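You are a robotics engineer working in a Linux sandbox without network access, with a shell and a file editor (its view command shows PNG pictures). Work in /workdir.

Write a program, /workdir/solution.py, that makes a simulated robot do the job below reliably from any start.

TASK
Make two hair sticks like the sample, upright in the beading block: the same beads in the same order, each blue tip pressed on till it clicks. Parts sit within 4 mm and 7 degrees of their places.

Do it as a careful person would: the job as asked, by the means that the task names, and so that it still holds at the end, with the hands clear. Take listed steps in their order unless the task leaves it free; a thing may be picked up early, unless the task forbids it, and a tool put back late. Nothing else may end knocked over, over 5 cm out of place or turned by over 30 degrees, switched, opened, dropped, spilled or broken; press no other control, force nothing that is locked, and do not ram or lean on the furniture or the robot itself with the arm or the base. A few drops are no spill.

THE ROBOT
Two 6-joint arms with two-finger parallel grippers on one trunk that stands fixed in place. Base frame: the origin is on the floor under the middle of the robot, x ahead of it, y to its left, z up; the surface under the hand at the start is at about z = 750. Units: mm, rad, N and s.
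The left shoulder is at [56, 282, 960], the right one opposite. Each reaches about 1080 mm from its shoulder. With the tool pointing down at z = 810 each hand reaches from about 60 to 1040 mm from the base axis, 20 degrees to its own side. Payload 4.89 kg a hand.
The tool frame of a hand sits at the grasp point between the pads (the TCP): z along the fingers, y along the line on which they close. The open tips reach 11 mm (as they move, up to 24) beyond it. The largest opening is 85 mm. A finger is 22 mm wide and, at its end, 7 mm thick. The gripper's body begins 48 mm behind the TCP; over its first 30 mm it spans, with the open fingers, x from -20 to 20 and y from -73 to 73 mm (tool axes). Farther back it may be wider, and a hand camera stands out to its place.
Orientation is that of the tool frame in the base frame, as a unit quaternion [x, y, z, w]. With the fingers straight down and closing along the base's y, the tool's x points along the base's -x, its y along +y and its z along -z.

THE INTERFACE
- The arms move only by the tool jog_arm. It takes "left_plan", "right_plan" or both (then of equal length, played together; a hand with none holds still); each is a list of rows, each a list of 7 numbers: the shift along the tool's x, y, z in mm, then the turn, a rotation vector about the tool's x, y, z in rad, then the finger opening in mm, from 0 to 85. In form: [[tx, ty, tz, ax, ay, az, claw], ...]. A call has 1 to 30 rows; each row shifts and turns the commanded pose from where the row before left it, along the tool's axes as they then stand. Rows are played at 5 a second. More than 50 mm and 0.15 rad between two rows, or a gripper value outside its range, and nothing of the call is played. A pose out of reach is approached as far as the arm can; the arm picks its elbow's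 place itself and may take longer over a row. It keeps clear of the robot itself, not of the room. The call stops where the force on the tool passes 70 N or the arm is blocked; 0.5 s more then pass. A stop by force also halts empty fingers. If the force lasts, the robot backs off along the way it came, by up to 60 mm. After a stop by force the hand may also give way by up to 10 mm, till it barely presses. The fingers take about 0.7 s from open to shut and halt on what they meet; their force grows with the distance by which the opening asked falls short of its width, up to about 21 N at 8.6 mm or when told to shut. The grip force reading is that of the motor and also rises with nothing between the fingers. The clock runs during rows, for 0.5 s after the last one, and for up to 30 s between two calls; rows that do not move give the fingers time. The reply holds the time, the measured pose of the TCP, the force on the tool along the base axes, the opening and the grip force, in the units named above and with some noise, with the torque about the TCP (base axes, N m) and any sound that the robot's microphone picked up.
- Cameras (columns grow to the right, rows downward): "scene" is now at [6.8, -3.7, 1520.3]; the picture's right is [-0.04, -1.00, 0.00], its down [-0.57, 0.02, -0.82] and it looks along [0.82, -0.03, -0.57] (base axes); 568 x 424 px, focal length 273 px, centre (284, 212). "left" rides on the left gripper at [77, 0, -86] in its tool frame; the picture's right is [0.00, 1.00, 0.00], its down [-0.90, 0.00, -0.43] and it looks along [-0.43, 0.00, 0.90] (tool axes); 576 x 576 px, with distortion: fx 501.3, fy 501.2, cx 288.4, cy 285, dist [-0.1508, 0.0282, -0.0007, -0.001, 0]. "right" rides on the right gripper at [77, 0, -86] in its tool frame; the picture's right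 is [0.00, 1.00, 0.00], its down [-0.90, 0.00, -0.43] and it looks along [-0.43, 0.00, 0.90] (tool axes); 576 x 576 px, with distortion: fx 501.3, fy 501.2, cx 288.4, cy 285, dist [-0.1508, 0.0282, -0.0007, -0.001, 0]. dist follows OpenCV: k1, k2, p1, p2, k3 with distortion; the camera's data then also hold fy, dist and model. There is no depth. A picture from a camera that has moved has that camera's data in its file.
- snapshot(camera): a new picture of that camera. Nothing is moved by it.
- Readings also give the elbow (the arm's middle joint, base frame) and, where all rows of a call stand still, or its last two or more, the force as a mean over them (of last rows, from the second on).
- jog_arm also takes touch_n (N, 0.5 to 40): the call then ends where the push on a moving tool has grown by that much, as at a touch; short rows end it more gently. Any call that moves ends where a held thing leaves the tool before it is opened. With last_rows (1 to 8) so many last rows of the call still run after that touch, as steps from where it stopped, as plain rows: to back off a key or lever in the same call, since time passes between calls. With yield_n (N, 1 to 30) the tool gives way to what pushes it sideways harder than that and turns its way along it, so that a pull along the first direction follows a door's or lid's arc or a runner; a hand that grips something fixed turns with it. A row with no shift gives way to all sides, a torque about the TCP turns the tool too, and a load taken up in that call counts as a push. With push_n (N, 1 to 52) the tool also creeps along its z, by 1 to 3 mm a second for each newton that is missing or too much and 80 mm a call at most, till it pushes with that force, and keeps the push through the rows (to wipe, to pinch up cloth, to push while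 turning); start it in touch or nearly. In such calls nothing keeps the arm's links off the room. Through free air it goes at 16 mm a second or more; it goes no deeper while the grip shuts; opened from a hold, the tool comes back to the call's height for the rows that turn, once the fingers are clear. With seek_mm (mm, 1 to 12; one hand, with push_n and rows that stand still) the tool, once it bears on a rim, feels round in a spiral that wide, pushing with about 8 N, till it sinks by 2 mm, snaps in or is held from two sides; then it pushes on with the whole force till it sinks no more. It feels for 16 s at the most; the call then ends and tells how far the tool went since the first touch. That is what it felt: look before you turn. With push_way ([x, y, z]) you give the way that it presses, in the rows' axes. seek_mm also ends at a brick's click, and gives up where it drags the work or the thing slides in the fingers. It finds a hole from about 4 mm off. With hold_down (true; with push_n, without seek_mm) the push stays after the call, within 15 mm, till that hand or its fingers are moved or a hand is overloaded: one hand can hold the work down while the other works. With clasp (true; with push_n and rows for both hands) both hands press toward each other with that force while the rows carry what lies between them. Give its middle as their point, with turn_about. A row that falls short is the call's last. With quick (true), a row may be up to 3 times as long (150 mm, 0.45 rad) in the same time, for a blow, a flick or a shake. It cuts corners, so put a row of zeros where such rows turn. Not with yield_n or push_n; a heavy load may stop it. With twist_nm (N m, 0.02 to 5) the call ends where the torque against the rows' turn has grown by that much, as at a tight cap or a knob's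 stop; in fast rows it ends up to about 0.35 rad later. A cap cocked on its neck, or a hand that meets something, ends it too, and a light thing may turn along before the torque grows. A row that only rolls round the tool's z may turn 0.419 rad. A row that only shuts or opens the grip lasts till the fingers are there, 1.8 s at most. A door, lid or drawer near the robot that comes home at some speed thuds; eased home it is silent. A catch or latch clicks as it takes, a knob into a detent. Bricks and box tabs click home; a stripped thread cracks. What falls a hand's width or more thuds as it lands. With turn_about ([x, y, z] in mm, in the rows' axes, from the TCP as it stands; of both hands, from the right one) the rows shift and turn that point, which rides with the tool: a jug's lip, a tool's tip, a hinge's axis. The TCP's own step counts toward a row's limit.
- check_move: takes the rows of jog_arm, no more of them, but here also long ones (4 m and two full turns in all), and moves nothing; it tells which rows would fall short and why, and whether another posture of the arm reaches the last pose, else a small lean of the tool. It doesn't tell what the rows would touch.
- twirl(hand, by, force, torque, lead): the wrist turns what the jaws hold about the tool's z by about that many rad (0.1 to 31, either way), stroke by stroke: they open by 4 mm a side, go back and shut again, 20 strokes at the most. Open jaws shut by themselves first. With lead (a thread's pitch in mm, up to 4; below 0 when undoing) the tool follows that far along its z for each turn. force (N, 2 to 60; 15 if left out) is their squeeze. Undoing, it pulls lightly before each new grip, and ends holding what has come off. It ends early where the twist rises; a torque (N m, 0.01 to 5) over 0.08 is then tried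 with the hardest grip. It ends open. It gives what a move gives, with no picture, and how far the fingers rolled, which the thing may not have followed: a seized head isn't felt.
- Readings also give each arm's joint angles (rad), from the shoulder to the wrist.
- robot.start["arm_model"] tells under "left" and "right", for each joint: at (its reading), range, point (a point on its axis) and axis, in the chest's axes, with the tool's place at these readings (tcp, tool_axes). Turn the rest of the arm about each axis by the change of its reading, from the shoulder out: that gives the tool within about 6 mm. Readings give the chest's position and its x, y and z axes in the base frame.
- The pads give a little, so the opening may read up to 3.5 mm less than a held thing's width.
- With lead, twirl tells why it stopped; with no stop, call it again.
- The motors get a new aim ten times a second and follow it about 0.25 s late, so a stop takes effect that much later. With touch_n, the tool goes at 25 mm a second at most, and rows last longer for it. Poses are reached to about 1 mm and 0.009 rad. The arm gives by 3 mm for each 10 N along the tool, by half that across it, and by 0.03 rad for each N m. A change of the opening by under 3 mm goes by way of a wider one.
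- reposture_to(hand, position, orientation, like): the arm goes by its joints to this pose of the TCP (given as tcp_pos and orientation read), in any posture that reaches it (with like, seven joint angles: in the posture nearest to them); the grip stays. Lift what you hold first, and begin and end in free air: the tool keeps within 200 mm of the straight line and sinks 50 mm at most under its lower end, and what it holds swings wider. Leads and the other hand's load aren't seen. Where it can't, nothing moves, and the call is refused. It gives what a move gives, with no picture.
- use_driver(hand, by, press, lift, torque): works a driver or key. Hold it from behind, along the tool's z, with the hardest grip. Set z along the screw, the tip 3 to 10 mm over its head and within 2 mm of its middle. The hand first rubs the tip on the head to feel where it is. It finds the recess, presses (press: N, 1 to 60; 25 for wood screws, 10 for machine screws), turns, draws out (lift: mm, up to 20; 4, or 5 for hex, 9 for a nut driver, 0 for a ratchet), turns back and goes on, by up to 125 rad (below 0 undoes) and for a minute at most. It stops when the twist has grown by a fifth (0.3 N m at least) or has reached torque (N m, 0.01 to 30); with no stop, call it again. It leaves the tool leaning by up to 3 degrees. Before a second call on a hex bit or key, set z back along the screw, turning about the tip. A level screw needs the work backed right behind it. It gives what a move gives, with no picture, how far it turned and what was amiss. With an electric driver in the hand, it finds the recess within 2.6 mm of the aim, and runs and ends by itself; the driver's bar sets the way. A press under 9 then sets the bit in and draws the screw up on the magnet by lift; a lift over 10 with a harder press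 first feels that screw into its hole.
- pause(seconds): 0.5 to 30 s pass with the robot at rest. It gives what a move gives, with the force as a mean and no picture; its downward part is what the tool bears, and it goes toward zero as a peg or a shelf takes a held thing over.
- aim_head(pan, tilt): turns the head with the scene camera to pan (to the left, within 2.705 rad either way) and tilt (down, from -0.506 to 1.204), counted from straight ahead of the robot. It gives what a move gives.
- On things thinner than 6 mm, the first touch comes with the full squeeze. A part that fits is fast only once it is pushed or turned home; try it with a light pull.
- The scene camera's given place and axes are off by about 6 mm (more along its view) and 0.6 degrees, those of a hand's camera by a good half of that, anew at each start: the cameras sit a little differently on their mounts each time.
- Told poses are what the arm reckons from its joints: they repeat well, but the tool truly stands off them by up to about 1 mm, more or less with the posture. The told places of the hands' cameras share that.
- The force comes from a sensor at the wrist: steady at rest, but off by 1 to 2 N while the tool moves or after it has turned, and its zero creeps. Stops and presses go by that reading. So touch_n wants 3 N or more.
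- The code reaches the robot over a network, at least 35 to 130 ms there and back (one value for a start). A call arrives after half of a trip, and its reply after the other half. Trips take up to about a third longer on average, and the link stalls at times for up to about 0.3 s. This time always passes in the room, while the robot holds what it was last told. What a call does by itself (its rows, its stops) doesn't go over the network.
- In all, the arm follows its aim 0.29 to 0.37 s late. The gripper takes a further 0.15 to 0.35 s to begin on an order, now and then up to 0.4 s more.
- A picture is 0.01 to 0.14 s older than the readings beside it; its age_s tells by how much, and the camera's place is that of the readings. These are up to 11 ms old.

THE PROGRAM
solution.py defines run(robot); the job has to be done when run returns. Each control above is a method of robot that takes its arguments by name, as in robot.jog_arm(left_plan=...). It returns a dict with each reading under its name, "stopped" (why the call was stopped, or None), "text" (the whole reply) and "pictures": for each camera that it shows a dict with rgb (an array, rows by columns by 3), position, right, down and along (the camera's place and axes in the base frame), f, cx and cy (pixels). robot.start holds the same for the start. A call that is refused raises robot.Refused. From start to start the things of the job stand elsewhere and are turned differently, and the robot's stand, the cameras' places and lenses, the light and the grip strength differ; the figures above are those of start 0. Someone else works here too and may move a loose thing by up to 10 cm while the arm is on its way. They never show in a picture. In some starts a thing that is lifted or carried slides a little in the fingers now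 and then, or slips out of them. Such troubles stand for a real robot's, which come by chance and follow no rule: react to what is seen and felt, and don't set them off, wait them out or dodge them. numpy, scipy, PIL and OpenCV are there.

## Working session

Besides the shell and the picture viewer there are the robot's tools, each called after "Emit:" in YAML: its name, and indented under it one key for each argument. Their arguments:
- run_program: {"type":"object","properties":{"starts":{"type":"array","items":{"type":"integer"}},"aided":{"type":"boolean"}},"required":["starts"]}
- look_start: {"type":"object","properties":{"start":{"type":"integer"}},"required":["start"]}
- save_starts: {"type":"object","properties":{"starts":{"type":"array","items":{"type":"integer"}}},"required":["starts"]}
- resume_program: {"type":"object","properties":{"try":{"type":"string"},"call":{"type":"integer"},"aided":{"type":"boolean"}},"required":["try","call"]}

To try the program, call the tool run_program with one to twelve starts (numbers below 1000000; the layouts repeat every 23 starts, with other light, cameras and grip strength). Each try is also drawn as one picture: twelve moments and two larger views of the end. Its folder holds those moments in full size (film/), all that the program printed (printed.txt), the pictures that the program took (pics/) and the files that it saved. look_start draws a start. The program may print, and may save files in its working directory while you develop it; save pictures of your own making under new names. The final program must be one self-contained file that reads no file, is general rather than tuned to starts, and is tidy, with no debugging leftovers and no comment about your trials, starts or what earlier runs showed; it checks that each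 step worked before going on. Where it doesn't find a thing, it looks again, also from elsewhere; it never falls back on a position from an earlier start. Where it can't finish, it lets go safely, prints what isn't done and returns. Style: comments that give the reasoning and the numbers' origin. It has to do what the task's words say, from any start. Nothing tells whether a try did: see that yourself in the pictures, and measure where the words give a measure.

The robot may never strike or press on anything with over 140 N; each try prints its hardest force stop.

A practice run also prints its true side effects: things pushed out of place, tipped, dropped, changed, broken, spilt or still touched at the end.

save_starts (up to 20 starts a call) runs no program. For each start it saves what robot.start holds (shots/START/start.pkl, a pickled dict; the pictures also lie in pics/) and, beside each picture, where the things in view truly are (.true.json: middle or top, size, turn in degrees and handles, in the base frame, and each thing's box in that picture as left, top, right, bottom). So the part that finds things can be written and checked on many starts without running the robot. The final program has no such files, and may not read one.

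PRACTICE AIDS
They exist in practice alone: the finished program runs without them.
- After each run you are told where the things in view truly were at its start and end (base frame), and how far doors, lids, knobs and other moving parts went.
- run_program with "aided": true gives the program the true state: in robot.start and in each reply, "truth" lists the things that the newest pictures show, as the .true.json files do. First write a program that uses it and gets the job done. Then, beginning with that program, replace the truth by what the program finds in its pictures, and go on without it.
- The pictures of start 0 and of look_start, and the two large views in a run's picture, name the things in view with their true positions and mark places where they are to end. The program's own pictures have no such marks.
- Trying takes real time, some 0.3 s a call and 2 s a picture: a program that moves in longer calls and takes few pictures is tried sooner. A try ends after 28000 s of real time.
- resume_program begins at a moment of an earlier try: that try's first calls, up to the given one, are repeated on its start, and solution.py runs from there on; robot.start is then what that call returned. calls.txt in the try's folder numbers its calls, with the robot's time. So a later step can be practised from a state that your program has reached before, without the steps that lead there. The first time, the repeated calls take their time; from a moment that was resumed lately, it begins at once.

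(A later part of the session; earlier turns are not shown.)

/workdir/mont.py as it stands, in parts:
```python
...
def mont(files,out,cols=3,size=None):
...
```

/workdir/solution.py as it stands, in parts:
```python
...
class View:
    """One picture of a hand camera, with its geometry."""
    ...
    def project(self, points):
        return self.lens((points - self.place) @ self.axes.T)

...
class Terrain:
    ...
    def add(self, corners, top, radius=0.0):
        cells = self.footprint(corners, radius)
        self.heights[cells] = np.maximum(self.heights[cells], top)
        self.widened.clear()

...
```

```bash
cd /workdir && cat src/a_head.py src/b_hand.py src/c_view.py src/f_terrain.py
```

```text
"""Make two beaded hair sticks like the sample, upright in the beading block.

1. Find the block, and calibrate each hand camera on the block's two holes.
2. Photograph the table: loose parts, the sample's order of beads, what stands about.
3. Stand the sticks in the holes, thread the beads, press the tips on till they snap.
4. Check both sticks against the sample.

The pins lie at the edge of the arms' reach, so the tool nearly always leans.
Every grasp is chosen together with the pose in which the thing is put in
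place. One arm works while the other waits at its side.

Units are mm, rad and N, in the base frame unless said otherwise. A pose is a
position and a 3 x 3 matrix whose columns are the tool's axes.
"""
import itertools
from dataclasses import dataclass, field
from functools import cached_property

import cv2
import numpy as np
from scipy.optimize import least_squares
from scipy.spatial.transform import Rotation

UP = np.array([0.0, 0.0, 1.0])
DEG = np.pi / 180

# ---------------------------------------------------------------------------
# The things' sizes, measured in close pictures. Their places are always seen.
# ---------------------------------------------------------------------------
TABLE_Z = 750.0
BOARD_Z = TABLE_Z + 8
BLOCK_Z = BOARD_Z + 52
HOLE_PITCH = 80.0
HOLE_DEPTH = 44.0

# Along a stick, from its wooden point to the end of its brass pin.
COLLAR_END = 110.0
STICK_LENGTH = 169.0
STICK_PROFILE = np.array([(0, 1.2), (15, 2.8), (38, 4.2), (94, 4.2), (97, 6.8), (109.5, 6.8),
                          (110, 2.4), (166, 2.4), (169, 1.0)])  # (distance, radius)
STACK_Z = BLOCK_Z - HOLE_DEPTH + COLLAR_END  # where a standing stick's first bead rests
PIN_Z = BLOCK_Z - HOLE_DEPTH + STICK_LENGTH


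class Setback(Exception):
    """A step did not work out. The caller may look again and retry."""


# ---------------------------------------------------------------------------
# Geometry. Most functions take single vectors as well as stacks of them.
# ---------------------------------------------------------------------------
def norm(v):
    return np.linalg.norm(v, axis=-1)


def unit(v):
    v = np.asarray(v, float)
    return v / np.maximum(norm(v), 1e-9)[..., None]


def dot(a, b):
    return (a * b).sum(-1)


def across(v, axis):
    """The unit vector nearest to v that is square to a unit axis."""
    return unit(v - dot(v, axis)[..., None] * axis)


def heading(angle):
    return np.stack([np.cos(angle), np.sin(angle), np.zeros_like(angle)], -1)


def at_height(point, z):
    return np.array([point[0], point[1], z], float)


def turn(rotvec):
    return Rotation.from_rotvec(rotvec).as_matrix()


def rotvec(matrix):
    return Rotation.from_matrix(matrix).as_rotvec()


def tool_axes(closing, lean):
    """Tool axes with the fingers closing along `closing`.

    At lean 0 the fingers point as far down as they can. A positive lean brings
    the camera above the fingers, a negative one under the hand.
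    """
    down = across(-UP, closing)
    lean = np.asarray(lean)[..., None]
    z = np.cos(lean) * down + np.sin(lean) * np.cross(closing, down)
    y = np.broadcast_to(closing, z.shape)
    return np.stack([np.cross(y, z), y, z], -1)


def grid(*values):
    """All combinations of the values, as one flat array for each argument."""
    return [m.ravel() for m in np.meshgrid(*values, indexing="ij")]


# ---------------------------------------------------------------------------
# The hand's shape, in the tool frame
# ---------------------------------------------------------------------------
OPEN = 85.0
PAD_HALF_WIDTH = 11.0
CAMERA_PLACE = np.array([77.0, 0.0, -86.0])
CAMERA_AXES = unit([[0, 1, 0], [-0.902, 0, -0.431], [-0.431, 0, 0.902]])  # right, down, along


def finger_reach(gap):
    """How far the fingers end beyond the TCP: 11 open, 24 shut, on a 57.5 mm link."""
    return np.sqrt(57.5 ** 2 - (gap / 2 - 5.7) ** 2) - 33.0


def hand_boxes(gap):
    """Boxes (x, y and z range) round the fingertips, and round the rest of the hand."""
    end, inner = finger_reach(gap), gap / 2

    def pair(half_width, thickness, start, stop):
        return [((-half_width, half_width), (side * inner, side * (inner + thickness)),
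                 (end - start, end - stop)) for side in (1, -1)]

    tips = pair(PAD_HALF_WIDTH, 7.5, 38, 0) + pair(8, 14, 38, 5)  # pads, their backing
    rest = pair(20, 16, 62, 37) + pair(14, 38, 62, 40)  # inner and outer links
    rest += [((-20, 20), (-74, 74), (-80, end - 62)),  # knuckles
             ((-55, 42), (-44, 44), (-150, -80)),  # motor housing
             ((40, 98), (-16, 16), (-125, -80)),  # camera on its bracket
             ((-48, 48), (-48, 48), (-290, -150))]  # last wrist link
    return tips, rest


def box_points(boxes, spacing):
    """Points on the faces of boxes."""
    clouds = []
    for box in boxes:
        points = np.stack(grid(*[np.linspace(a, b, int(abs(b - a) / spacing) + 2) for a, b in box]), -1)
        clouds.append(points[np.isclose(points[:, :, None], box).any((1, 2))])
    return np.concatenate(clouds)


def placed(points, position, axes):
    """Tool-frame points in the base frame, for one pose or a stack of poses."""
    return position[..., None, :] + points @ np.swapaxes(axes, -1, -2)


# ---------------------------------------------------------------------------
# Pictures
# ---------------------------------------------------------------------------
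def sample(image, pixels):
    """The image's values at pixel positions of any shape; 0 outside of it."""
    flat = pixels.reshape(-1, 2).astype(np.float32)
    padded = np.pad(flat, ((0, -len(flat) % 1024), (0, 0)))  # remap wants a map of modest width
    values = cv2.remap(image, padded.reshape(-1, 1024, 2), None, cv2.INTER_LINEAR)
    return values.reshape(len(padded), -1)[:len(flat)].reshape(pixels.shape[:-1] + image.shape[2:])


def blur(image, sigma):
    return cv2.GaussianBlur(image.astype(np.float32), (0, 0), sigma)


class View:
    """One picture of a hand camera, with its geometry."""

    def __init__(self, picture, gap, mount):
        self.rgb = np.ascontiguousarray(picture["rgb"], np.uint8)
        self.gap = gap
        self.focal = np.array([picture["f"], picture.get("fy", picture["f"])])
        self.middle = np.array([picture["cx"], picture["cy"]])
        self.distortion = np.array(picture.get("dist", np.zeros(5)), float)
        self.told_place = np.array(picture["position"], float)
        self.told_axes = turn(rotvec(np.array([picture[k] for k in ("right", "down", "along")], float)))
        self.set_mount(mount)

    def set_mount(self, mount):
        """Correct the told pose by a shift and a turn, both in the camera's own axes."""
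        self.place = self.told_place + mount[:3] @ self.told_axes
        self.axes = turn(mount[3:]).T @ self.told_axes

    def lens(self, local):
        """Pixels of points given in the camera's axes (OpenCV's distortion model)."""
        depth = np.maximum(local[..., 2], 1.0)
        x, y = np.clip(local[..., 0] / depth, -2, 2), np.clip(local[..., 1] / depth, -2, 2)
        k1, k2, p1, p2, k3 = self.distortion
        r2 = np.minimum(x * x + y * y, 1.2)  # past the picture's corners the polynomial folds back
        radial = 1 + r2 * (k1 + r2 * (k2 + r2 * k3))
        bent = [x * radial + 2 * p1 * x * y + p2 * (r2 + 2 * x * x),
                y * radial + 2 * p2 * x * y + p1 * (r2 + 2 * y * y)]
        return np.stack(bent, -1) * self.focal + self.middle

    def project(self, points):
        return self.lens((points - self.place) @ self.axes.T)

    def on_plane(self, pixels, z):
        """Where the pixels' rays meet the level z."""
        pixels = np.asarray(pixels, float)
        bent = ((pixels - self.middle) / self.focal).reshape(-1, 1, 2)
        flat = cv2.undistortPoints(bent, np.eye(3), self.distortion)[:, 0]
        rays = np.c_[flat, np.ones(len(flat))] @ self.axes
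        reach = (z - self.place[2]) / np.minimum(rays[:, 2], -1e-3)
        return (self.place + rays * reach[:, None]).reshape(pixels.shape[:-1] + (3,))

    def scale(self, point):
        """Pixels per mm at a point."""
        return self.focal[0] / norm(point - self.place)

    @cached_property
    def unhidden(self):
        """1 where the picture shows the room, 0 on the hand's own fingers."""
        mask = np.ones(self.rgb.shape[:2], np.uint8)
        tips, rest = hand_boxes(self.gap)
        for box in tips + rest[:4]:
            corners = (np.stack(grid(*box), -1) - CAMERA_PLACE) @ CAMERA_AXES.T
            pixels = self.project(self.told_place + corners @ self.told_axes)
            cv2.fillConvexPoly(mask, cv2.convexHull(pixels.astype(np.int32)), 0)
        return cv2.erode(mask, np.ones((11, 11), np.uint8), borderValue=0)

    def shows(self, points):
        return sample(self.unhidden, self.project(points)) > 0


# ---------------------------------------------------------------------------
# What the arms must keep clear of
# ---------------------------------------------------------------------------
class Terrain:
    """The height of everything within the arms' reach, on a 1 mm grid.

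    With heights alone, the way straight up from a free pose is always free.
    """
    CORNER = np.array([200.0, -800.0])
    SHAPE = (1100, 1600)

    def __init__(self, heights):
        self.heights = np.broadcast_to(heights, self.SHAPE).astype(np.float32, order="C")
        self.widened = {}

    def footprint(self, corners, radius=0.0):
        """The cells within `radius` of the convex hull of some points."""
        mask = np.zeros(self.SHAPE, np.uint8)
        cells = np.round(np.atleast_2d(corners)[:, :2] - self.CORNER)[:, ::-1].astype(np.int32)
        hull = cv2.convexHull(np.ascontiguousarray(cells))
        cv2.fillConvexPoly(mask, hull, 1)
        if radius:
            cv2.polylines(mask, [np.repeat(hull, 2, 0)], True, 1, int(round(2 * radius)))
        return mask > 0

    def add(self, corners, top, radius=0.0):
        cells = self.footprint(corners, radius)
        self.heights[cells] = np.maximum(self.heights[cells], top)
        self.widened.clear()

    def cells(self, points):
        index = np.clip(np.rint(points[..., :2] - self.CORNER).astype(int), 0, np.array(self.SHAPE) - 1)
        return index[..., 0], index[..., 1]

    def headroom(self, points, margin):
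        """How far points lie above all that is within `margin` of them sideways."""
        if margin not in self.widened:
            disc = cv2.getStructuringElement(cv2.MORPH_ELLIPSE, (2 * margin + 1,) * 2)
            self.widened[margin] = cv2.dilate(self.heights, disc)
        return points[..., 2] - self.widened[margin][self.cells(points)]
```

```bash
cd /workdir && cat src/g_arm.py
```

```text
# ---------------------------------------------------------------------------
# The arms
# ---------------------------------------------------------------------------
# Link lengths, from robot.start["arm_model"].
UPPER_ARM, FOREARM, WRIST_OFFSET, WRIST_LINK, HAND_LENGTH = 425.0, 392.0, 134.0, 100.0, 242.0
STRETCH_LIMIT = UPPER_ARM + FOREARM - 8  # leaves the elbow bent by 16 degrees
ROLL_LIMIT = 3.0  # the last joint ends at 3.054
ROW_TURN = 0.13  # a row may turn by 0.15


@dataclass
class Posture:
    """How an arm stands for a stack of tool poses."""
    reachable: np.ndarray
    stretch: np.ndarray  # distance from the shoulder to the first wrist joint
    roll: np.ndarray  # angle of the last joint
    balls: np.ndarray  # centres of balls that enclose the arm, from the fingers to the elbow

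    # The forearm's housing reaches some 85 mm past the first wrist joint.
    RADII = np.array([55, 80, 30, 60, 65, 65, 90, 65, 65, 65, 80])
    BEYOND_HAND = slice(5, 9)


class Arm:
    """One arm with its hand and camera."""

    def __init__(self, robot, name):
        self.robot, self.name = robot, name
        self.side = 1 if name == "left" else -1
        self.shoulder = np.add(robot.start["chest position"], robot.start["arm_model"][name]["point"][0])
        self.other = None
        self.mount = np.zeros(6)  # see View.set_mount
        self.load = np.zeros((0, 3))  # tool-frame points of a held thing that sticks out
        self.read(robot.start)
        self.aim = self.position, self.axes  # rows count from the commanded pose
        self.claw = min(self.gap, OPEN)

    def read(self, reply):
        self.reply = reply
        self.position = np.array(reply[self.name + "_tcp_pos"], float)
        self.axes = Rotation.from_quat(reply[self.name + "_orientation"]).as_matrix()
        self.force = np.array(reply[self.name + "_ft_force"], float)
        self.gap = reply[self.name + "_finger_gap"]
        self.roll = reply[self.name + "_joint angles"][-1]

    def look(self):
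        picture = self.robot.snapshot(camera=self.name)["pictures"][self.name]
        return View(picture, self.gap, self.mount)

    # Kinematics and clearance, for stacks of poses.

    def wrist(self, positions, pointing):
        """The wrist's centre, the normal of the arm's plane and the wrist link's direction."""
        centre = positions - HAND_LENGTH * pointing
        out = centre - self.shoulder
        aside = np.arcsin(np.minimum(WRIST_OFFSET / norm(out[..., :2]), 1))
        normal = heading(np.arctan2(out[..., 1], out[..., 0]) + self.side * aside + np.pi / 2)
        return centre, normal, np.cross(across(pointing, normal), normal)

    def posture(self, positions, axes):
        x, z = axes[..., 0], axes[..., 2]
        centre, normal, link = self.wrist(positions, z)
        inner = centre - WRIST_LINK * link
        outer = inner + self.side * WRIST_OFFSET * normal
        stretch = norm(outer - self.shoulder)
        line = unit(outer - self.shoulder)
        along = (stretch ** 2 + UPPER_ARM ** 2 - FOREARM ** 2) / (2 * stretch)
        rise = np.sqrt(np.maximum(UPPER_ARM ** 2 - along ** 2, 0))
        elbow = self.shoulder + along[..., None] * line + rise[..., None] * across(UP, line)
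        roll = np.arctan2(self.side * dot(np.cross(link, x), z), -dot(link, x))
        # The wrist is singular where the tool points along the plane's normal.
        reachable = ((stretch < STRETCH_LIMIT) & (stretch > 220) & (abs(roll) < ROLL_LIMIT)
                     & (abs(dot(z, normal)) < np.cos(20 * DEG)))
        balls = [positions - 15 * z, positions - 70 * z, positions + 82 * x - 97 * z, positions - 160 * z,
                 centre, inner] + [outer + t * (elbow - outer) for t in (0, 0.25, 0.5, 0.75, 1)]
        return Posture(reachable, stretch, roll, np.stack(balls, -2))

    def rolled(self, positions, pointing, roll):
        """The tool axes that go with a direction of the fingers and an angle of the last joint."""
        link = self.wrist(positions, pointing)[2]
        roll = np.asarray(roll)[..., None]
        x = self.side * np.sin(roll) * np.cross(pointing, link) - np.cos(roll) * link
        return np.stack([x, np.cross(pointing, x), pointing], -1)

    def can_stand(self, terrain, positions, axes, gap, margin=12, fingertips=True):
        """Which poses the arm reaches with `margin` mm to spare from everything."""
        posture = self.posture(positions, axes)
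        others = self.other.posture(self.other.position, self.other.axes).balls
        apart = norm(posture.balls[:, :, None] - others) - Posture.RADII[:, None] - Posture.RADII
        good = posture.reachable & (apart.min((1, 2)) > margin)
        tips, rest = hand_boxes(gap)
        hand = box_points(rest, 16)
        if fingertips:
            hand = np.concatenate([hand, box_points(tips, 12), self.load])
        dip, round_about = grid(np.array([25, 50, 70, 88]) * DEG, np.arange(0, 360, 24) * DEG)
        underside = heading(round_about) * np.cos(dip)[:, None] - UP * np.sin(dip)[:, None]
        links = Posture.BEYOND_HAND
        for some in np.array_split(np.flatnonzero(good), good.sum() // 300 + 1):  # bounds the memory
            arm = posture.balls[some, links, None] + Posture.RADII[links, None, None] * underside
            room = np.minimum(terrain.headroom(placed(hand, positions[some], axes[some]), margin).min(1),
                              terrain.headroom(arm, 12).min((1, 2)))
            good[some] = room > margin / 2
        return good

    # Moving.

    def play(self, poses, **options):
        """Move through poses, one to a row. Returns why the arm stopped early, or None."""
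        for first in range(0, len(poses), 30):
            rows = []
            position, axes = self.aim
            for to_position, to_axes in poses[first:first + 30]:
                row = [*(axes.T @ (to_position - position)), *rotvec(axes.T @ to_axes), self.claw]
                rows.append([float(value) for value in row])
                position, axes = to_position, to_axes
            self.read(self.robot.jog_arm(**{self.name + "_plan": rows}, **options))
            if self.reply["stopped"]:
                self.aim = self.position, self.axes
                return self.reply["stopped"]
            self.aim = position, axes
        return None

    def line(self, position, axes=None, step=20.0, **options):
        """Move straight to a pose, `step` mm to a row. Returns as play does."""
        start, start_axes = self.aim
        swing = np.zeros(3) if axes is None else rotvec(start_axes.T @ axes)
        rows = int(max(norm(position - start) / step, norm(swing) / ROW_TURN)) + 1
        return self.play([(start + (position - start) * t, start_axes @ turn(swing * t))
                          for t in np.arange(1, rows + 1) / rows], **options)

    def settle(self, rows=1):
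        """Stand still, so that the lagging arm arrives and a picture fits its readings."""
        self.play([self.aim] * rows)

    def set_claw(self, opening):
        self.claw = float(opening)
        self.settle(2)

    def sweep(self, corners, spacing):
        """Poses along straight legs between corners (position, finger direction, roll).

        The last joint's angle is interpolated rather than the orientation, so
        the wrist takes the way round that stays within its range.
        """
        legs = []
        for (p0, z0, roll0), (p1, z1, roll1) in zip(corners, corners[1:]):
            # Moving sideways swings the arm, and the tool with it: 1 rad in 350 mm at the most.
            swing = abs(roll1 - roll0) + 1.3 * np.arccos(np.clip(z0 @ z1, -1, 1)) + norm(p1 - p0) / 350
            rows = int(max(norm(p1 - p0) / spacing, swing / ROW_TURN)) + 1
            t = np.arange(1, rows + 1)[:, None] / rows
            positions = p0 + (p1 - p0) * t
            legs.append((positions, self.rolled(positions, unit(z0 + (z1 - z0) * t),
                                                roll0 + (roll1 - roll0) * t[:, 0])))
        return np.concatenate([p for p, _ in legs]), np.concatenate([a for _, a in legs])

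    def ways(self, position, axes):
        """Ways to a pose as lists of corners, the short and low ones first."""
        ends = [(p, a[:, 2], float(self.posture(p, a).roll)) for p, a in (self.aim, (position, axes))]
        ways = [ends]
        levels = np.arange(min(ends[0][0][2], position[2]), 1100, 45)
        for level, back, back_at_end, rise in itertools.product(levels, (0, 70, 160), (0, 70, 160), (0, 1)):
            # Drawing back toward the shoulder gains reach, and room to turn the hand in.
            sides = []
            for (p, z, roll), pull in zip(ends, (back, back_at_end)):
                high = at_height(p, max(level, p[2]))
                sides.append([(high if rise else p, z, roll),
                              (high + pull * across(self.shoulder - p, UP), z, roll)])
            ways.append([ends[0], *sides[0], *sides[1][::-1], ends[1]])
        ways = [[b for a, b in zip([None] + way, way) if a is None or norm(b[0] - a[0]) > 0 or b[1] is not a[1]]
                for way in ways]
        return sorted(ways, key=lambda way: sum(norm(b[0] - a[0]) for a, b in zip(way, way[1:])))

    def travel(self, terrain, position, axes, claw=None):
        """Go to a pose through free air."""
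        gap = self.gap if claw is None else max(self.gap, claw)
        for corners in self.ways(position, axes):
            positions, turns = self.sweep(corners, 12)
            # Both ends may lie close to things; the way between them keeps its distance.
            between = np.minimum(norm(positions - self.aim[0]), norm(positions - position)) > 30
            if (self.posture(positions, turns).reachable.all()
                    and self.can_stand(terrain, positions[between], turns[between], gap).all()
                    and self.can_stand(terrain, positions[~between], turns[~between], gap, 3).all()):
                break
        else:
            raise Setback(f"the {self.name} arm has no free way to {position.round()}")
        if claw is not None:
            self.claw = float(claw)
        poses = list(zip(*self.sweep(corners, 30)))
        stopped = self.play(poses + poses[-1:])
        if stopped or norm(self.position - position) > 4:
            self.aim = self.position, self.axes
            raise Setback(f"the {self.name} arm did not arrive: {stopped or 'it fell short'}")

    def park(self, terrain):
        """Wait in front of the shoulder, high above the table and out of the other arm's way."""
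        position = self.shoulder + (420, 0, 110)
        if norm(self.position - position) > 5:
            roll = np.clip(self.roll, -2.8, 2.8)
            self.travel(terrain, position, self.rolled(position, unit([0.3, 0, -1]), roll))

    def viewpoints(self, terrain, target, distance, spread=0.0, wanted=-UP):
        """The best poses for pictures of a target, as (cost, positions, axes), or None.

        The camera looks along `wanted` as nearly as it can. With a spread there are
        three poses that differ by shifts alone, that far round the line of sight.
        """
        facing, lean = grid(np.arange(0, 360, 10) * DEG, np.arange(-54, 67, 8) * DEG)
        axes = tool_axes(heading(facing), lean)
        ring = heading(np.array([30, 150, 270]) * DEG) * spread if spread else np.zeros((1, 3))
        in_tool = CAMERA_PLACE + (distance * UP - ring) @ CAMERA_AXES
        positions = placed(-in_tool, target, axes)
        cameras = positions + (axes @ CAMERA_PLACE)[:, None]
        sight = target + unit(cameras - target)[:, :, None] * np.arange(25, distance, 4.0)[:, None]
        blocked = (terrain.headroom(sight, 6).min(2) < 0).sum(1)
        posture = self.posture(positions[:, 0], axes)
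        cost = (np.arccos(np.clip(axes @ CAMERA_AXES[2] @ wanted, -1, 1)) ** 2 * 4 + blocked
                + 0.12 * abs(posture.roll - self.roll) + np.maximum(posture.stretch - 740, 0) / 150)
        good = np.arange(len(axes))
        for k in range(len(ring)):
            good = good[self.can_stand(terrain, positions[good, k], axes[good], OPEN)]
        if not len(good):
            return None
        best = good[np.argmin(cost[good])]
        return cost[best], positions[best], axes[best]

    def photograph(self, terrain, positions, axes):
        views = []
        for position in positions:
            self.travel(terrain, position, axes)
            if self.claw < OPEN:
                self.set_claw(OPEN)
            views.append(self.look())
        return views
```

```bash
cd /workdir && cat dev/rec.py dev/collect.py dev/fake.py mont.py
```

```text
# ---- development recorder (not part of the final program)
import pickle as _pickle, time as _time
class Rec:
    def __init__(s,robot):
        s._r=robot; s.start=robot.start; s.Refused=robot.Refused; s.log=[]; s.tag=''; s.truth=robot.start.get('truth'); s.seen={}
        if 'arm_model' not in s.start: s.start['arm_model']={'left':{'point':[[60,420,0]]},'right':{'point':[[60,-420,0]]}}
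        s.note(robot.start)
    def note(s,d):
        for t in d.get('truth') or []:
            if not any(k[0]==t['name'] and np.linalg.norm(np.subtract(k[1],t['centre']))<5 for k in s.seen): s.seen[(t['name'],tuple(t['centre']))]=t
    def __getattr__(s,n):
        f=getattr(s._r,n)
        def g(**k):
            d=f(**k); s.note(d); s.truth=d.get('truth')
            s.log.append((n,s.tag,{a:b for a,b in k.items() if 'plan' not in a},{a:b for a,b in d.items() if a!='pictures'}))
            return d
        return g
    def save(s): _pickle.dump((s.log,list(s.seen.values())),open('log.pkl','wb'))
def run(robot):
    robot=Rec(robot)
    try: collect(robot)
    finally: robot.save()
def collect(robot):
    L,R=Arm(robot,'left'),Arm(robot,'right'); L.other,R.other=R,L
    st=min([t['centre'] for t in robot.start['truth'] if t['name']=='hair stick'])
    B=np.array([st[0]+130,st[1],810.])
    T=Terrain(780.); T.add(B+[[125,30,0],[125,230,0],[200,30,0],[200,230,0]],792); T.add(B+[0,-275,0],792,18); T.add(B+[[-30,-70,0],[30,70,0],[-30,70,0],[30,-70,0]],810); T.add(B+[57,150,0],947,12); T.add(B+[185,300,0],860,50); T.add(B+[65,-360,0],850,45); T.add(B+[-272,539,0],865,130)
    def shoot(A,tag,*a,**k):
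        robot.tag=tag; v=A.viewpoints(T,*a,**k)
        if v is None: print('no view',tag); return
        try: A.photograph(T,*v[1:])
        except Setback as e: print(tag,e)
    for A in (L,R):
        A.other.park(T); s=A.side
        robot.tag='first'; A.photograph(T,[np.array([600,s*130,1090.])],tool_axes(np.array([0,1.,0]),0.))
        out=across(B-A.shoulder,UP); a0=np.arctan2(out[1],out[0])
        for az,lean,dist in ((0,-25,210),(90,5,200),(25,55,170),(45,25,170)):
            ax=tool_axes(heading(a0+(s*az-90)*DEG if lean>0 else a0+90*DEG),lean*DEG)
            p=B-ax@(CAMERA_PLACE+dist*CAMERA_AXES[2]); robot.tag='calib'
            if az==90:
                ax=turn(np.cross(out,UP)*25*DEG)@tool_axes(heading(a0+(s*az-90)*DEG),20*DEG); p=B-ax@(CAMERA_PLACE+dist*CAMERA_AXES[2])
            try: A.photograph(T,[p],ax)
            except Setback as e: print('calib',az,e)
        shoot(A,'near',B+[-250,s*250,-60],540,35)
        shoot(A,'far',B+[0,s*220,-60],440,32)
        if (B[1]>-30)==(s>0): shoot(A,'back',B+[40,30,-52],360,30)
    parts=[t for t in robot.seen.values() if 'bead' in t['name'].split() or t['name']=='pointed tip']
    print(len(parts),'parts')
    for A in (R,L):
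        A.other.park(T)
        for t in parts:
            c=np.array(t['centre'])
            if (c[1]>0)==(A.side>0) and (t['tilt']!=0 or c[2]<761 or c[0]>B[0]+30 or int(c[0])%3==0): shoot(A,('part',t['name'],t['centre']),c,185,42)
        if (B[1]>0)==(A.side>0): shoot(A,'stick',B+[-105,0,-36],230,45)
    shoot(L,'sample',B+[57,150,95],210,wanted=unit([1,0,-0.3]))
# kinematic stand-in to catch coding errors before a real try
import pickle,json,sys,numpy as np,time
sys.path.insert(0,'/workdir'); import solution as S
from scipy.spatial.transform import Rotation as Rot
class Fake:
    class Refused(Exception): pass
    def __init__(s,n):
        s.start=pickle.load(open(f'/workdir/shots/{n}/start.pkl','rb')); s.start['truth']=json.load(open(f'/workdir/shots/{n}/pics/000_scene.true.json'))['things']; s.d=dict(s.start); s.rows=0; s.pics=0
        s.k={h:S.Arm(s,h) for h in('left','right')}
    def jog_arm(s,**k):
        for h in('left','right'):
            p=np.array(s.d[h+'_tcp_pos']); R=Rot.from_quat(s.d[h+'_orientation']).as_matrix()
            for r in k.get(h+'_plan',[]):
                assert np.linalg.norm(r[:3])<50 and np.linalg.norm(r[3:6])<0.15,r
                p=p+R@r[:3]; R=R@S.turn(r[3:6]); s.rows+=1; s.d[h+'_finger_gap']=r[6]
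            s.d[h+'_tcp_pos']=p; s.d[h+'_orientation']=Rot.from_matrix(R).as_quat(); s.d[h+'_joint angles']=[float(s.k[h].posture(p,R).roll)]
        return dict(s.d)
    def snapshot(s,camera): s.pics+=1; return dict(s.d)
for n in map(int,sys.argv[1:]):
    t=time.time(); f=Fake(n); S.run(f); print(n,'rows',f.rows,'pics',f.pics,time.time()-t)
import sys,cv2,numpy as np
def mont(files,out,cols=3,size=None):
    ims=[cv2.imread(f) if isinstance(f,str) else f for f in files]
    h=max(i.shape[0] for i in ims); w=max(i.shape[1] for i in ims)
    rows=(len(ims)+cols-1)//cols
    M=np.zeros((rows*h,cols*w,3),np.uint8)
    for k,i in enumerate(ims):
        M[(k//cols)*h:(k//cols)*h+i.shape[0],(k%cols)*w:(k%cols)*w+i.shape[1]]=i
    if size: M=cv2.resize(M,None,fx=size,fy=size,interpolation=cv2.INTER_AREA if size<1 else cv2.INTER_CUBIC)
    cv2.imwrite(out,M)
if __name__=='__main__':
    mont(sys.argv[4:],sys.argv[1],int(sys.argv[2]),float(sys.argv[3]))
```

```bash
cd /workdir && cat > dev/data.py <<'EOF'
# loads a recorded tour
import pickle,json,glob,os,cv2,numpy as np
def load(run):
    log,truth=pickle.load(open(f'{run}/log.pkl','rb'))
    snaps=[e for e in log if e[0]=='snapshot']
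    files=sorted(f for f in glob.glob(f'{run}/pics/*.png') if not os.path.basename(f).startswith('000_'))
    assert len(files)==len(snaps),(len(files),len(snaps))
    out=[]
    gap={'left':85,'right':85}
    k=0
    for e in log:
        for h in gap:
            if h+'_finger_gap' in e[3]: gap[h]=e[3][h+'_finger_gap']
        if e[0]=='snapshot':
            f=files[k]; k+=1
            j=json.load(open(f[:-4]+'.json')); j['rgb']=cv2.imread(f)[:,:,::-1]
            out.append(dict(tag=e[1],hand=e[2]['camera'],pic=j,gap=gap.get(e[2]['camera'],85),file=f,reply=e[3]))
    return out,truth
RUNS=sorted(glob.glob('/workdir/runs/00[89]_start*'))
EOF
python3 - <<'EOF'
import sys; sys.path.insert(0,'/workdir/dev')
from data import *
s,t=load(RUNS[0])
for e in s: print(e['tag'],e['hand'],os.path.basename(e['file']))
print(s[0]['pic'].keys())
for x in t: print(x['name'],x['centre'],x.get('size'),x.get('turn'),x.get('tilt'))
print(t[0])
EOF
```

```text
first left 004_left.png
calib left 006_left.png
calib left 009_left.png
calib left 011_left.png
calib left 014_left.png
near left 016_left.png
near left 019_left.png
near left 021_left.png
far left 023_left.png
far left 026_left.png
far left 028_left.png
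first right 032_right.png
calib right 035_right.png
calib right 037_right.png
calib right 040_right.png
calib right 042_right.png
near right 045_right.png
near right 047_right.png
near right 049_right.png
far right 052_right.png
far right 054_right.png
far right 056_right.png
('part', 'barrel bead', [652.0, -37.0, 759.0]) right 059_right.png
('part', 'barrel bead', [652.0, -37.0, 759.0]) right 061_right.png
('part', 'barrel bead', [652.0, -37.0, 759.0]) right 063_right.png
('part', 'round bead', [852.0, -106.0, 765.0]) right 066_right.png
('part', 'round bead', [852.0, -106.0, 765.0]) right 068_right.png
('part', 'round bead', [852.0, -106.0, 765.0]) right 070_right.png
('part', 'pointed tip', [773.0, -175.0, 760.0]) right 073_right.png
('part', 'pointed tip', [773.0, -175.0, 760.0]) right 075_right.png
('part', 'pointed tip', [773.0, -175.0, 760.0]) right 077_right.png
('part', 'barrel bead', [745.0, 396.0, 759.0]) left 081_left.png
('part', 'barrel bead', [745.0, 396.0, 759.0]) left 084_left.png
('part', 'barrel bead', [745.0, 396.0, 759.0]) left 086_left.png
('part', 'disc bead', [895.0, 60.0, 763.0]) left 089_left.png
('part', 'disc bead', [895.0, 60.0, 763.0]) left 091_left.png
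('part', 'disc bead', [895.0, 60.0, 763.0]) left 093_left.png
('part', 'pointed tip', [629.0, 91.0, 757.0]) left 096_left.png
('part', 'pointed tip', [629.0, 91.0, 757.0]) left 098_left.png
('part', 'pointed tip', [629.0, 91.0, 757.0]) left 100_left.png
('part', 'small bead', [882.0, 126.0, 764.0]) left 102_left.png
('part', 'small bead', [882.0, 126.0, 764.0]) left 105_left.png
('part', 'small bead', [882.0, 126.0, 764.0]) left 107_left.png
stick left 109_left.png
stick left 112_left.png
stick left 114_left.png
sample left 118_left.png
dict_keys(['position', 'right', 'down', 'along', 'f', 'cx', 'cy', 'fy', 'dist', 'model', 'age_s', 'rgb'])
hair stick [695.0, 100.0, 774.0] [14.0, 14.0, 169.0] None 90
barrel bead [745.0, 396.0, 759.0] [20.0, 20.0, 14.0] None 24
disc bead [827.0, 311.0, 763.0] [24.0, 24.0, 10.0] None 0
round bead [703.0, 296.0, 765.0] [18.0, 18.0, 15.0] None 0
hair stick [742.0, 100.0, 774.0] [14.0, 14.0, 169.0] None 90
barrel bead [652.0, -37.0, 759.0] [20.0, 20.0, 14.0] None 65
disc bead [895.0, 60.0, 763.0] [24.0, 24.0, 10.0] None 0
round bead [852.0, -106.0, 765.0] [18.0, 18.0, 15.0] None 0
pointed tip [629.0, 91.0, 757.0] [14.0, 14.0, 19.0] None 98
pointed tip [773.0, -175.0, 760.0] [14.0, 14.0, 19.0] None 0
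painted t-shirt [553.0, 639.0, 782.0] None None None
flat paint brush [705.0, 435.0, 754.0] [180.0, 9.0, 7.0] None 0
resin brush [748.0, 476.0, 753.0] [170.0, 8.0, 7.0] None 0
wooden liner brush [715.0, -245.0, 753.0] [200.0, 6.0, 6.0] None 0
blue paint jar lid [825.0, -175.0, 785.0] [30.0, 30.0, 10.0] None 0
mixing dish [840.0, 400.0, 763.0] [88.0, 86.0, 26.0] None 0
polishing cloth [571.0, -555.0, 768.0] None None None
beading block [825.0, 100.0, 784.0] [140.0, 60.0, 52.0] None 0
small project board [790.0, 100.0, 762.0] [460.0, 250.0, 24.0] None 0
sample [882.0, 250.0, 852.0] [80.0, 44.0, 189.0] None 0
small bead [676.0, 222.0, 764.0] [15.0, 15.0, 12.0] None 0
white paint jar lid [972.0, 155.0, 785.0] [30.0, 30.0, 10.0] None 0
yellow paint jar lid [955.0, 228.0, 785.0] [30.0, 30.0, 10.0] None 0
white paint jar [972.0, 155.0, 768.0] [31.0, 31.0, 37.0] None 0
yellow paint jar [955.0, 228.0, 768.0] [31.0, 31.0, 37.0] None 0
black paint jar lid [1018.0, 204.0, 785.0] [30.0, 30.0, 10.0] None 0
daisy pendant [985.0, -5.0, 751.0] [48.0, 48.0, 3.0] None 0
small bead [882.0, 126.0, 764.0] [15.0, 15.0, 12.0] None 0
pink paint jar lid [1046.0, 134.0, 785.0] [30.0, 30.0, 10.0] None 0
pink paint jar [1046.0, 134.0, 768.0] [31.0, 31.0, 37.0] None 0
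orange paint jar lid [964.0, 303.0, 785.0] [30.0, 30.0, 10.0] None 0
blue paint jar [825.0, -175.0, 768.0] [31.0, 31.0, 37.0] None 0
water glass [900.0, -265.0, 787.0] [68.0, 68.0, 75.0] None 0
red and green earring [938.0, -126.0, 751.0] [30.0, 30.0, 3.0] None 0
wooden bangle [1000.0, -138.0, 758.0] [76.0, 74.0, 16.0] None 0
cotton bud [785.0, -260.0, 752.0] [74.0, 5.0, 5.0] None 0
cotton bud [808.0, -285.0, 752.0] [74.0, 5.0, 5.0] None 0
necklace [822.0, -362.0, 752.0] [54.0, 59.0, 5.0] None 0
square pendant blank [900.0, 510.0, 752.0] [52.0, 52.0, 4.0] None 0
brush pot [1000.0, 400.0, 797.0] [72.0, 72.0, 95.0] None 0
banding wheel [780.0, 660.0, 798.0] None None None
banding wheel base [780.0, 660.0, 768.0] [110.0, 110.0, 36.0] None 0
pencil [680.0, 720.0, 754.0] [172.0, 8.0, 8.0] None 0
square pendant blank [985.0, 520.0, 752.0] [52.0, 52.0, 4.0] None 0
round pendant blank [950.0, 620.0, 751.0] [60.0, 60.0, 3.0] None 0
curing lamp drawer [1129.0, 0.0, 770.0] None None None
resin jar lid [1125.0, 160.0, 792.0] [44.0, 44.0, 12.0] None 0
resin jar [1125.0, 160.0, 772.0] [42.0, 42.0, 45.0] None 0
orange paint jar [964.0, 303.0, 768.0] [31.0, 31.0, 37.0] None 0
black paint jar [1018.0, 204.0, 768.0] [31.0, 31.0, 37.0] None 0
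{'name': 'hair stick', 'centre': [695.0, 100.0, 774.0], 'size': [14.0, 14.0, 169.0], 'yaw': 0.0, 'tilt': 90, 'foot_top_z': [766.0, 782.0]}
```

```bash
cd /workdir && python3 - <<'EOF'
import sys; sys.path.insert(0,'/workdir/dev'); sys.path.insert(0,'/workdir')
from data import *
from mont import mont
s,t=load('/workdir/runs/009_start9')
mont([e['file'] for e in s[:12]],'/tmp/m.png',4,0.75)
EOF
```

```text
(no output)
```

View /tmp/m.png

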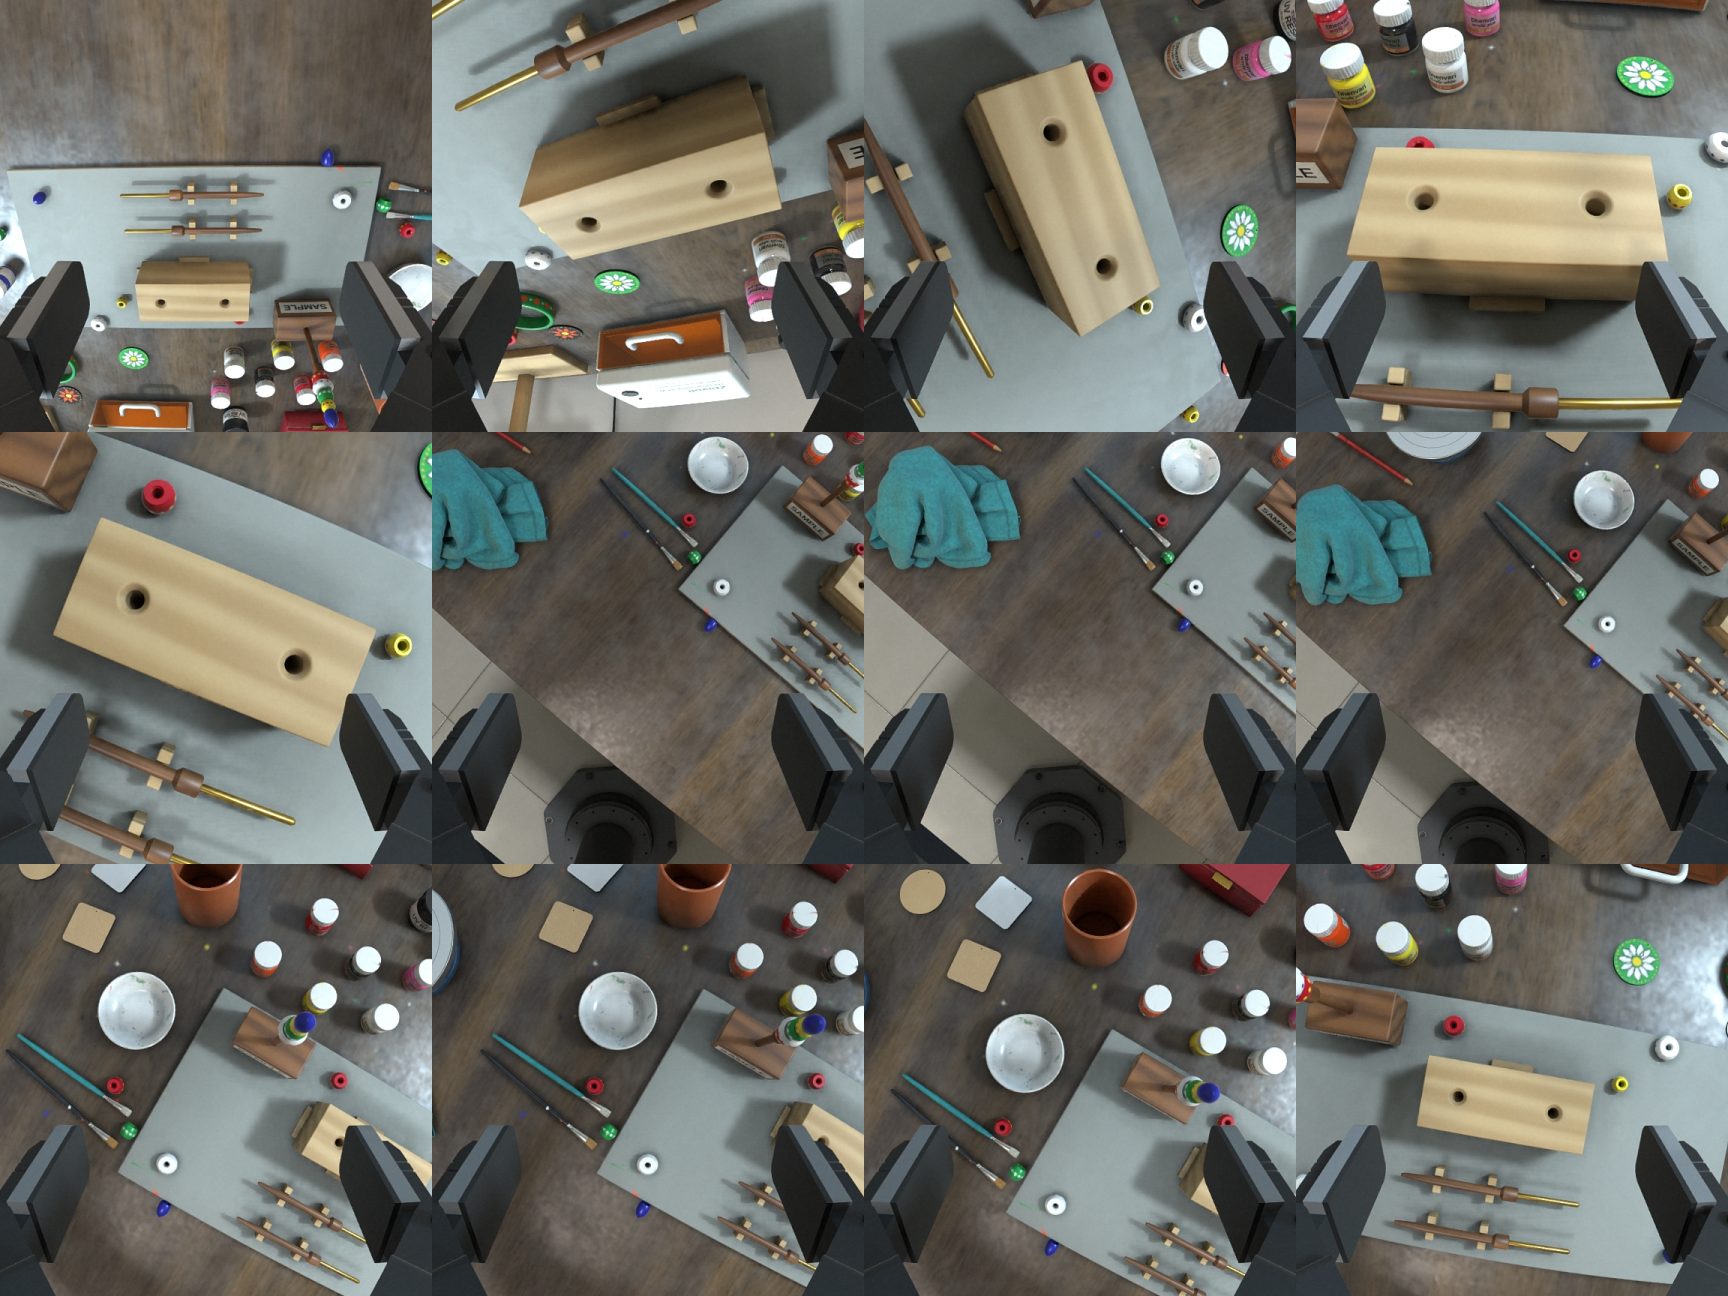

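```bash
cd /workdir && python3 - <<'EOF'
import sys; sys.path.insert(0,'/workdir/dev'); sys.path.insert(0,'/workdir')
from data import *
from mont import mont
import solution as S
ims=[]
for r in RUNS:
    s,t=load(r)
    seen=set()
    for e in s:
        if e['tag'][0]=='part':
            k=str(e['tag'])
            if k in seen: continue
            seen.add(k)
            v=S.View(e['pic'],85,np.zeros(6)); u=v.project(np.array(e['tag'][2]))
            c=cv2.getRectSubPix(np.ascontiguousarray(v.rgb[:,:,::-1]),(100,100),(float(u[0]),float(u[1])))
            c=cv2.resize(c,None,fx=1.5,fy=1.5,interpolation=cv2.INTER_CUBIC)
            cv2.putText(c,r.split('start')[1],(2,12),0,0.4,(0,255,255))
            ims.append(c)
print(len(ims))
mont(ims,'/tmp/m.png',11)
EOF
ls runs/007_start0/pics | head -100 | grep png | tr '\n' ' '
```

```text
66
000_left.png 000_right.png 000_scene.png 005_right.png 009_right.png 012_right.png 017_right.png 020_right.png 022_right.png 024_right.png 030_right.png 034_right.png 037_right.png 042_right.png 044_right.png 049_right.png 051_right.png 054_right.png 057_right.png 063_right.png 067_right.png 070_right.png 075_right.png 077_right.png 080_right.png 084_right.png 087_right.png 090_right.png 096_right.png 100_right.png 103_right.png 108_right.png 110_right.png 112_right.png 114_right.png 117_right.png 134_right.png 137_right.png 142_left.png 
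```

View /tmp/m.png

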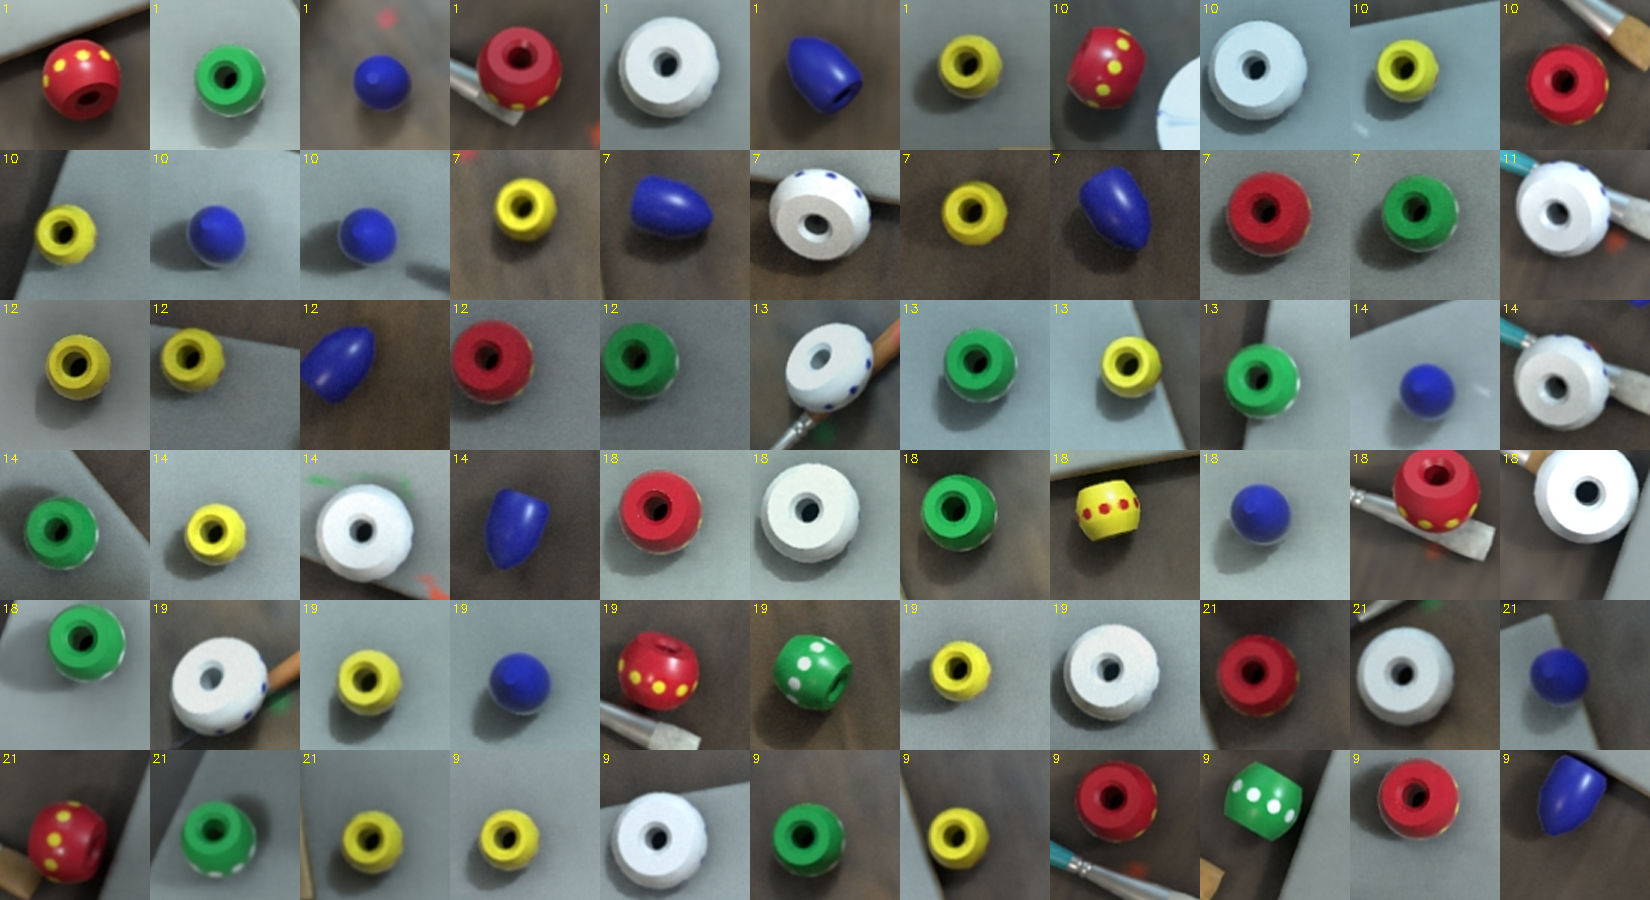

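```bash
cd /workdir && python3 mont.py /tmp/m.png 4 0.72 $(for n in 012 020 024 037 042 044 070 075 080 103 108 117; do echo runs/007_start0/pics/${n}_right.png; done)
```

```text
(no output)
```

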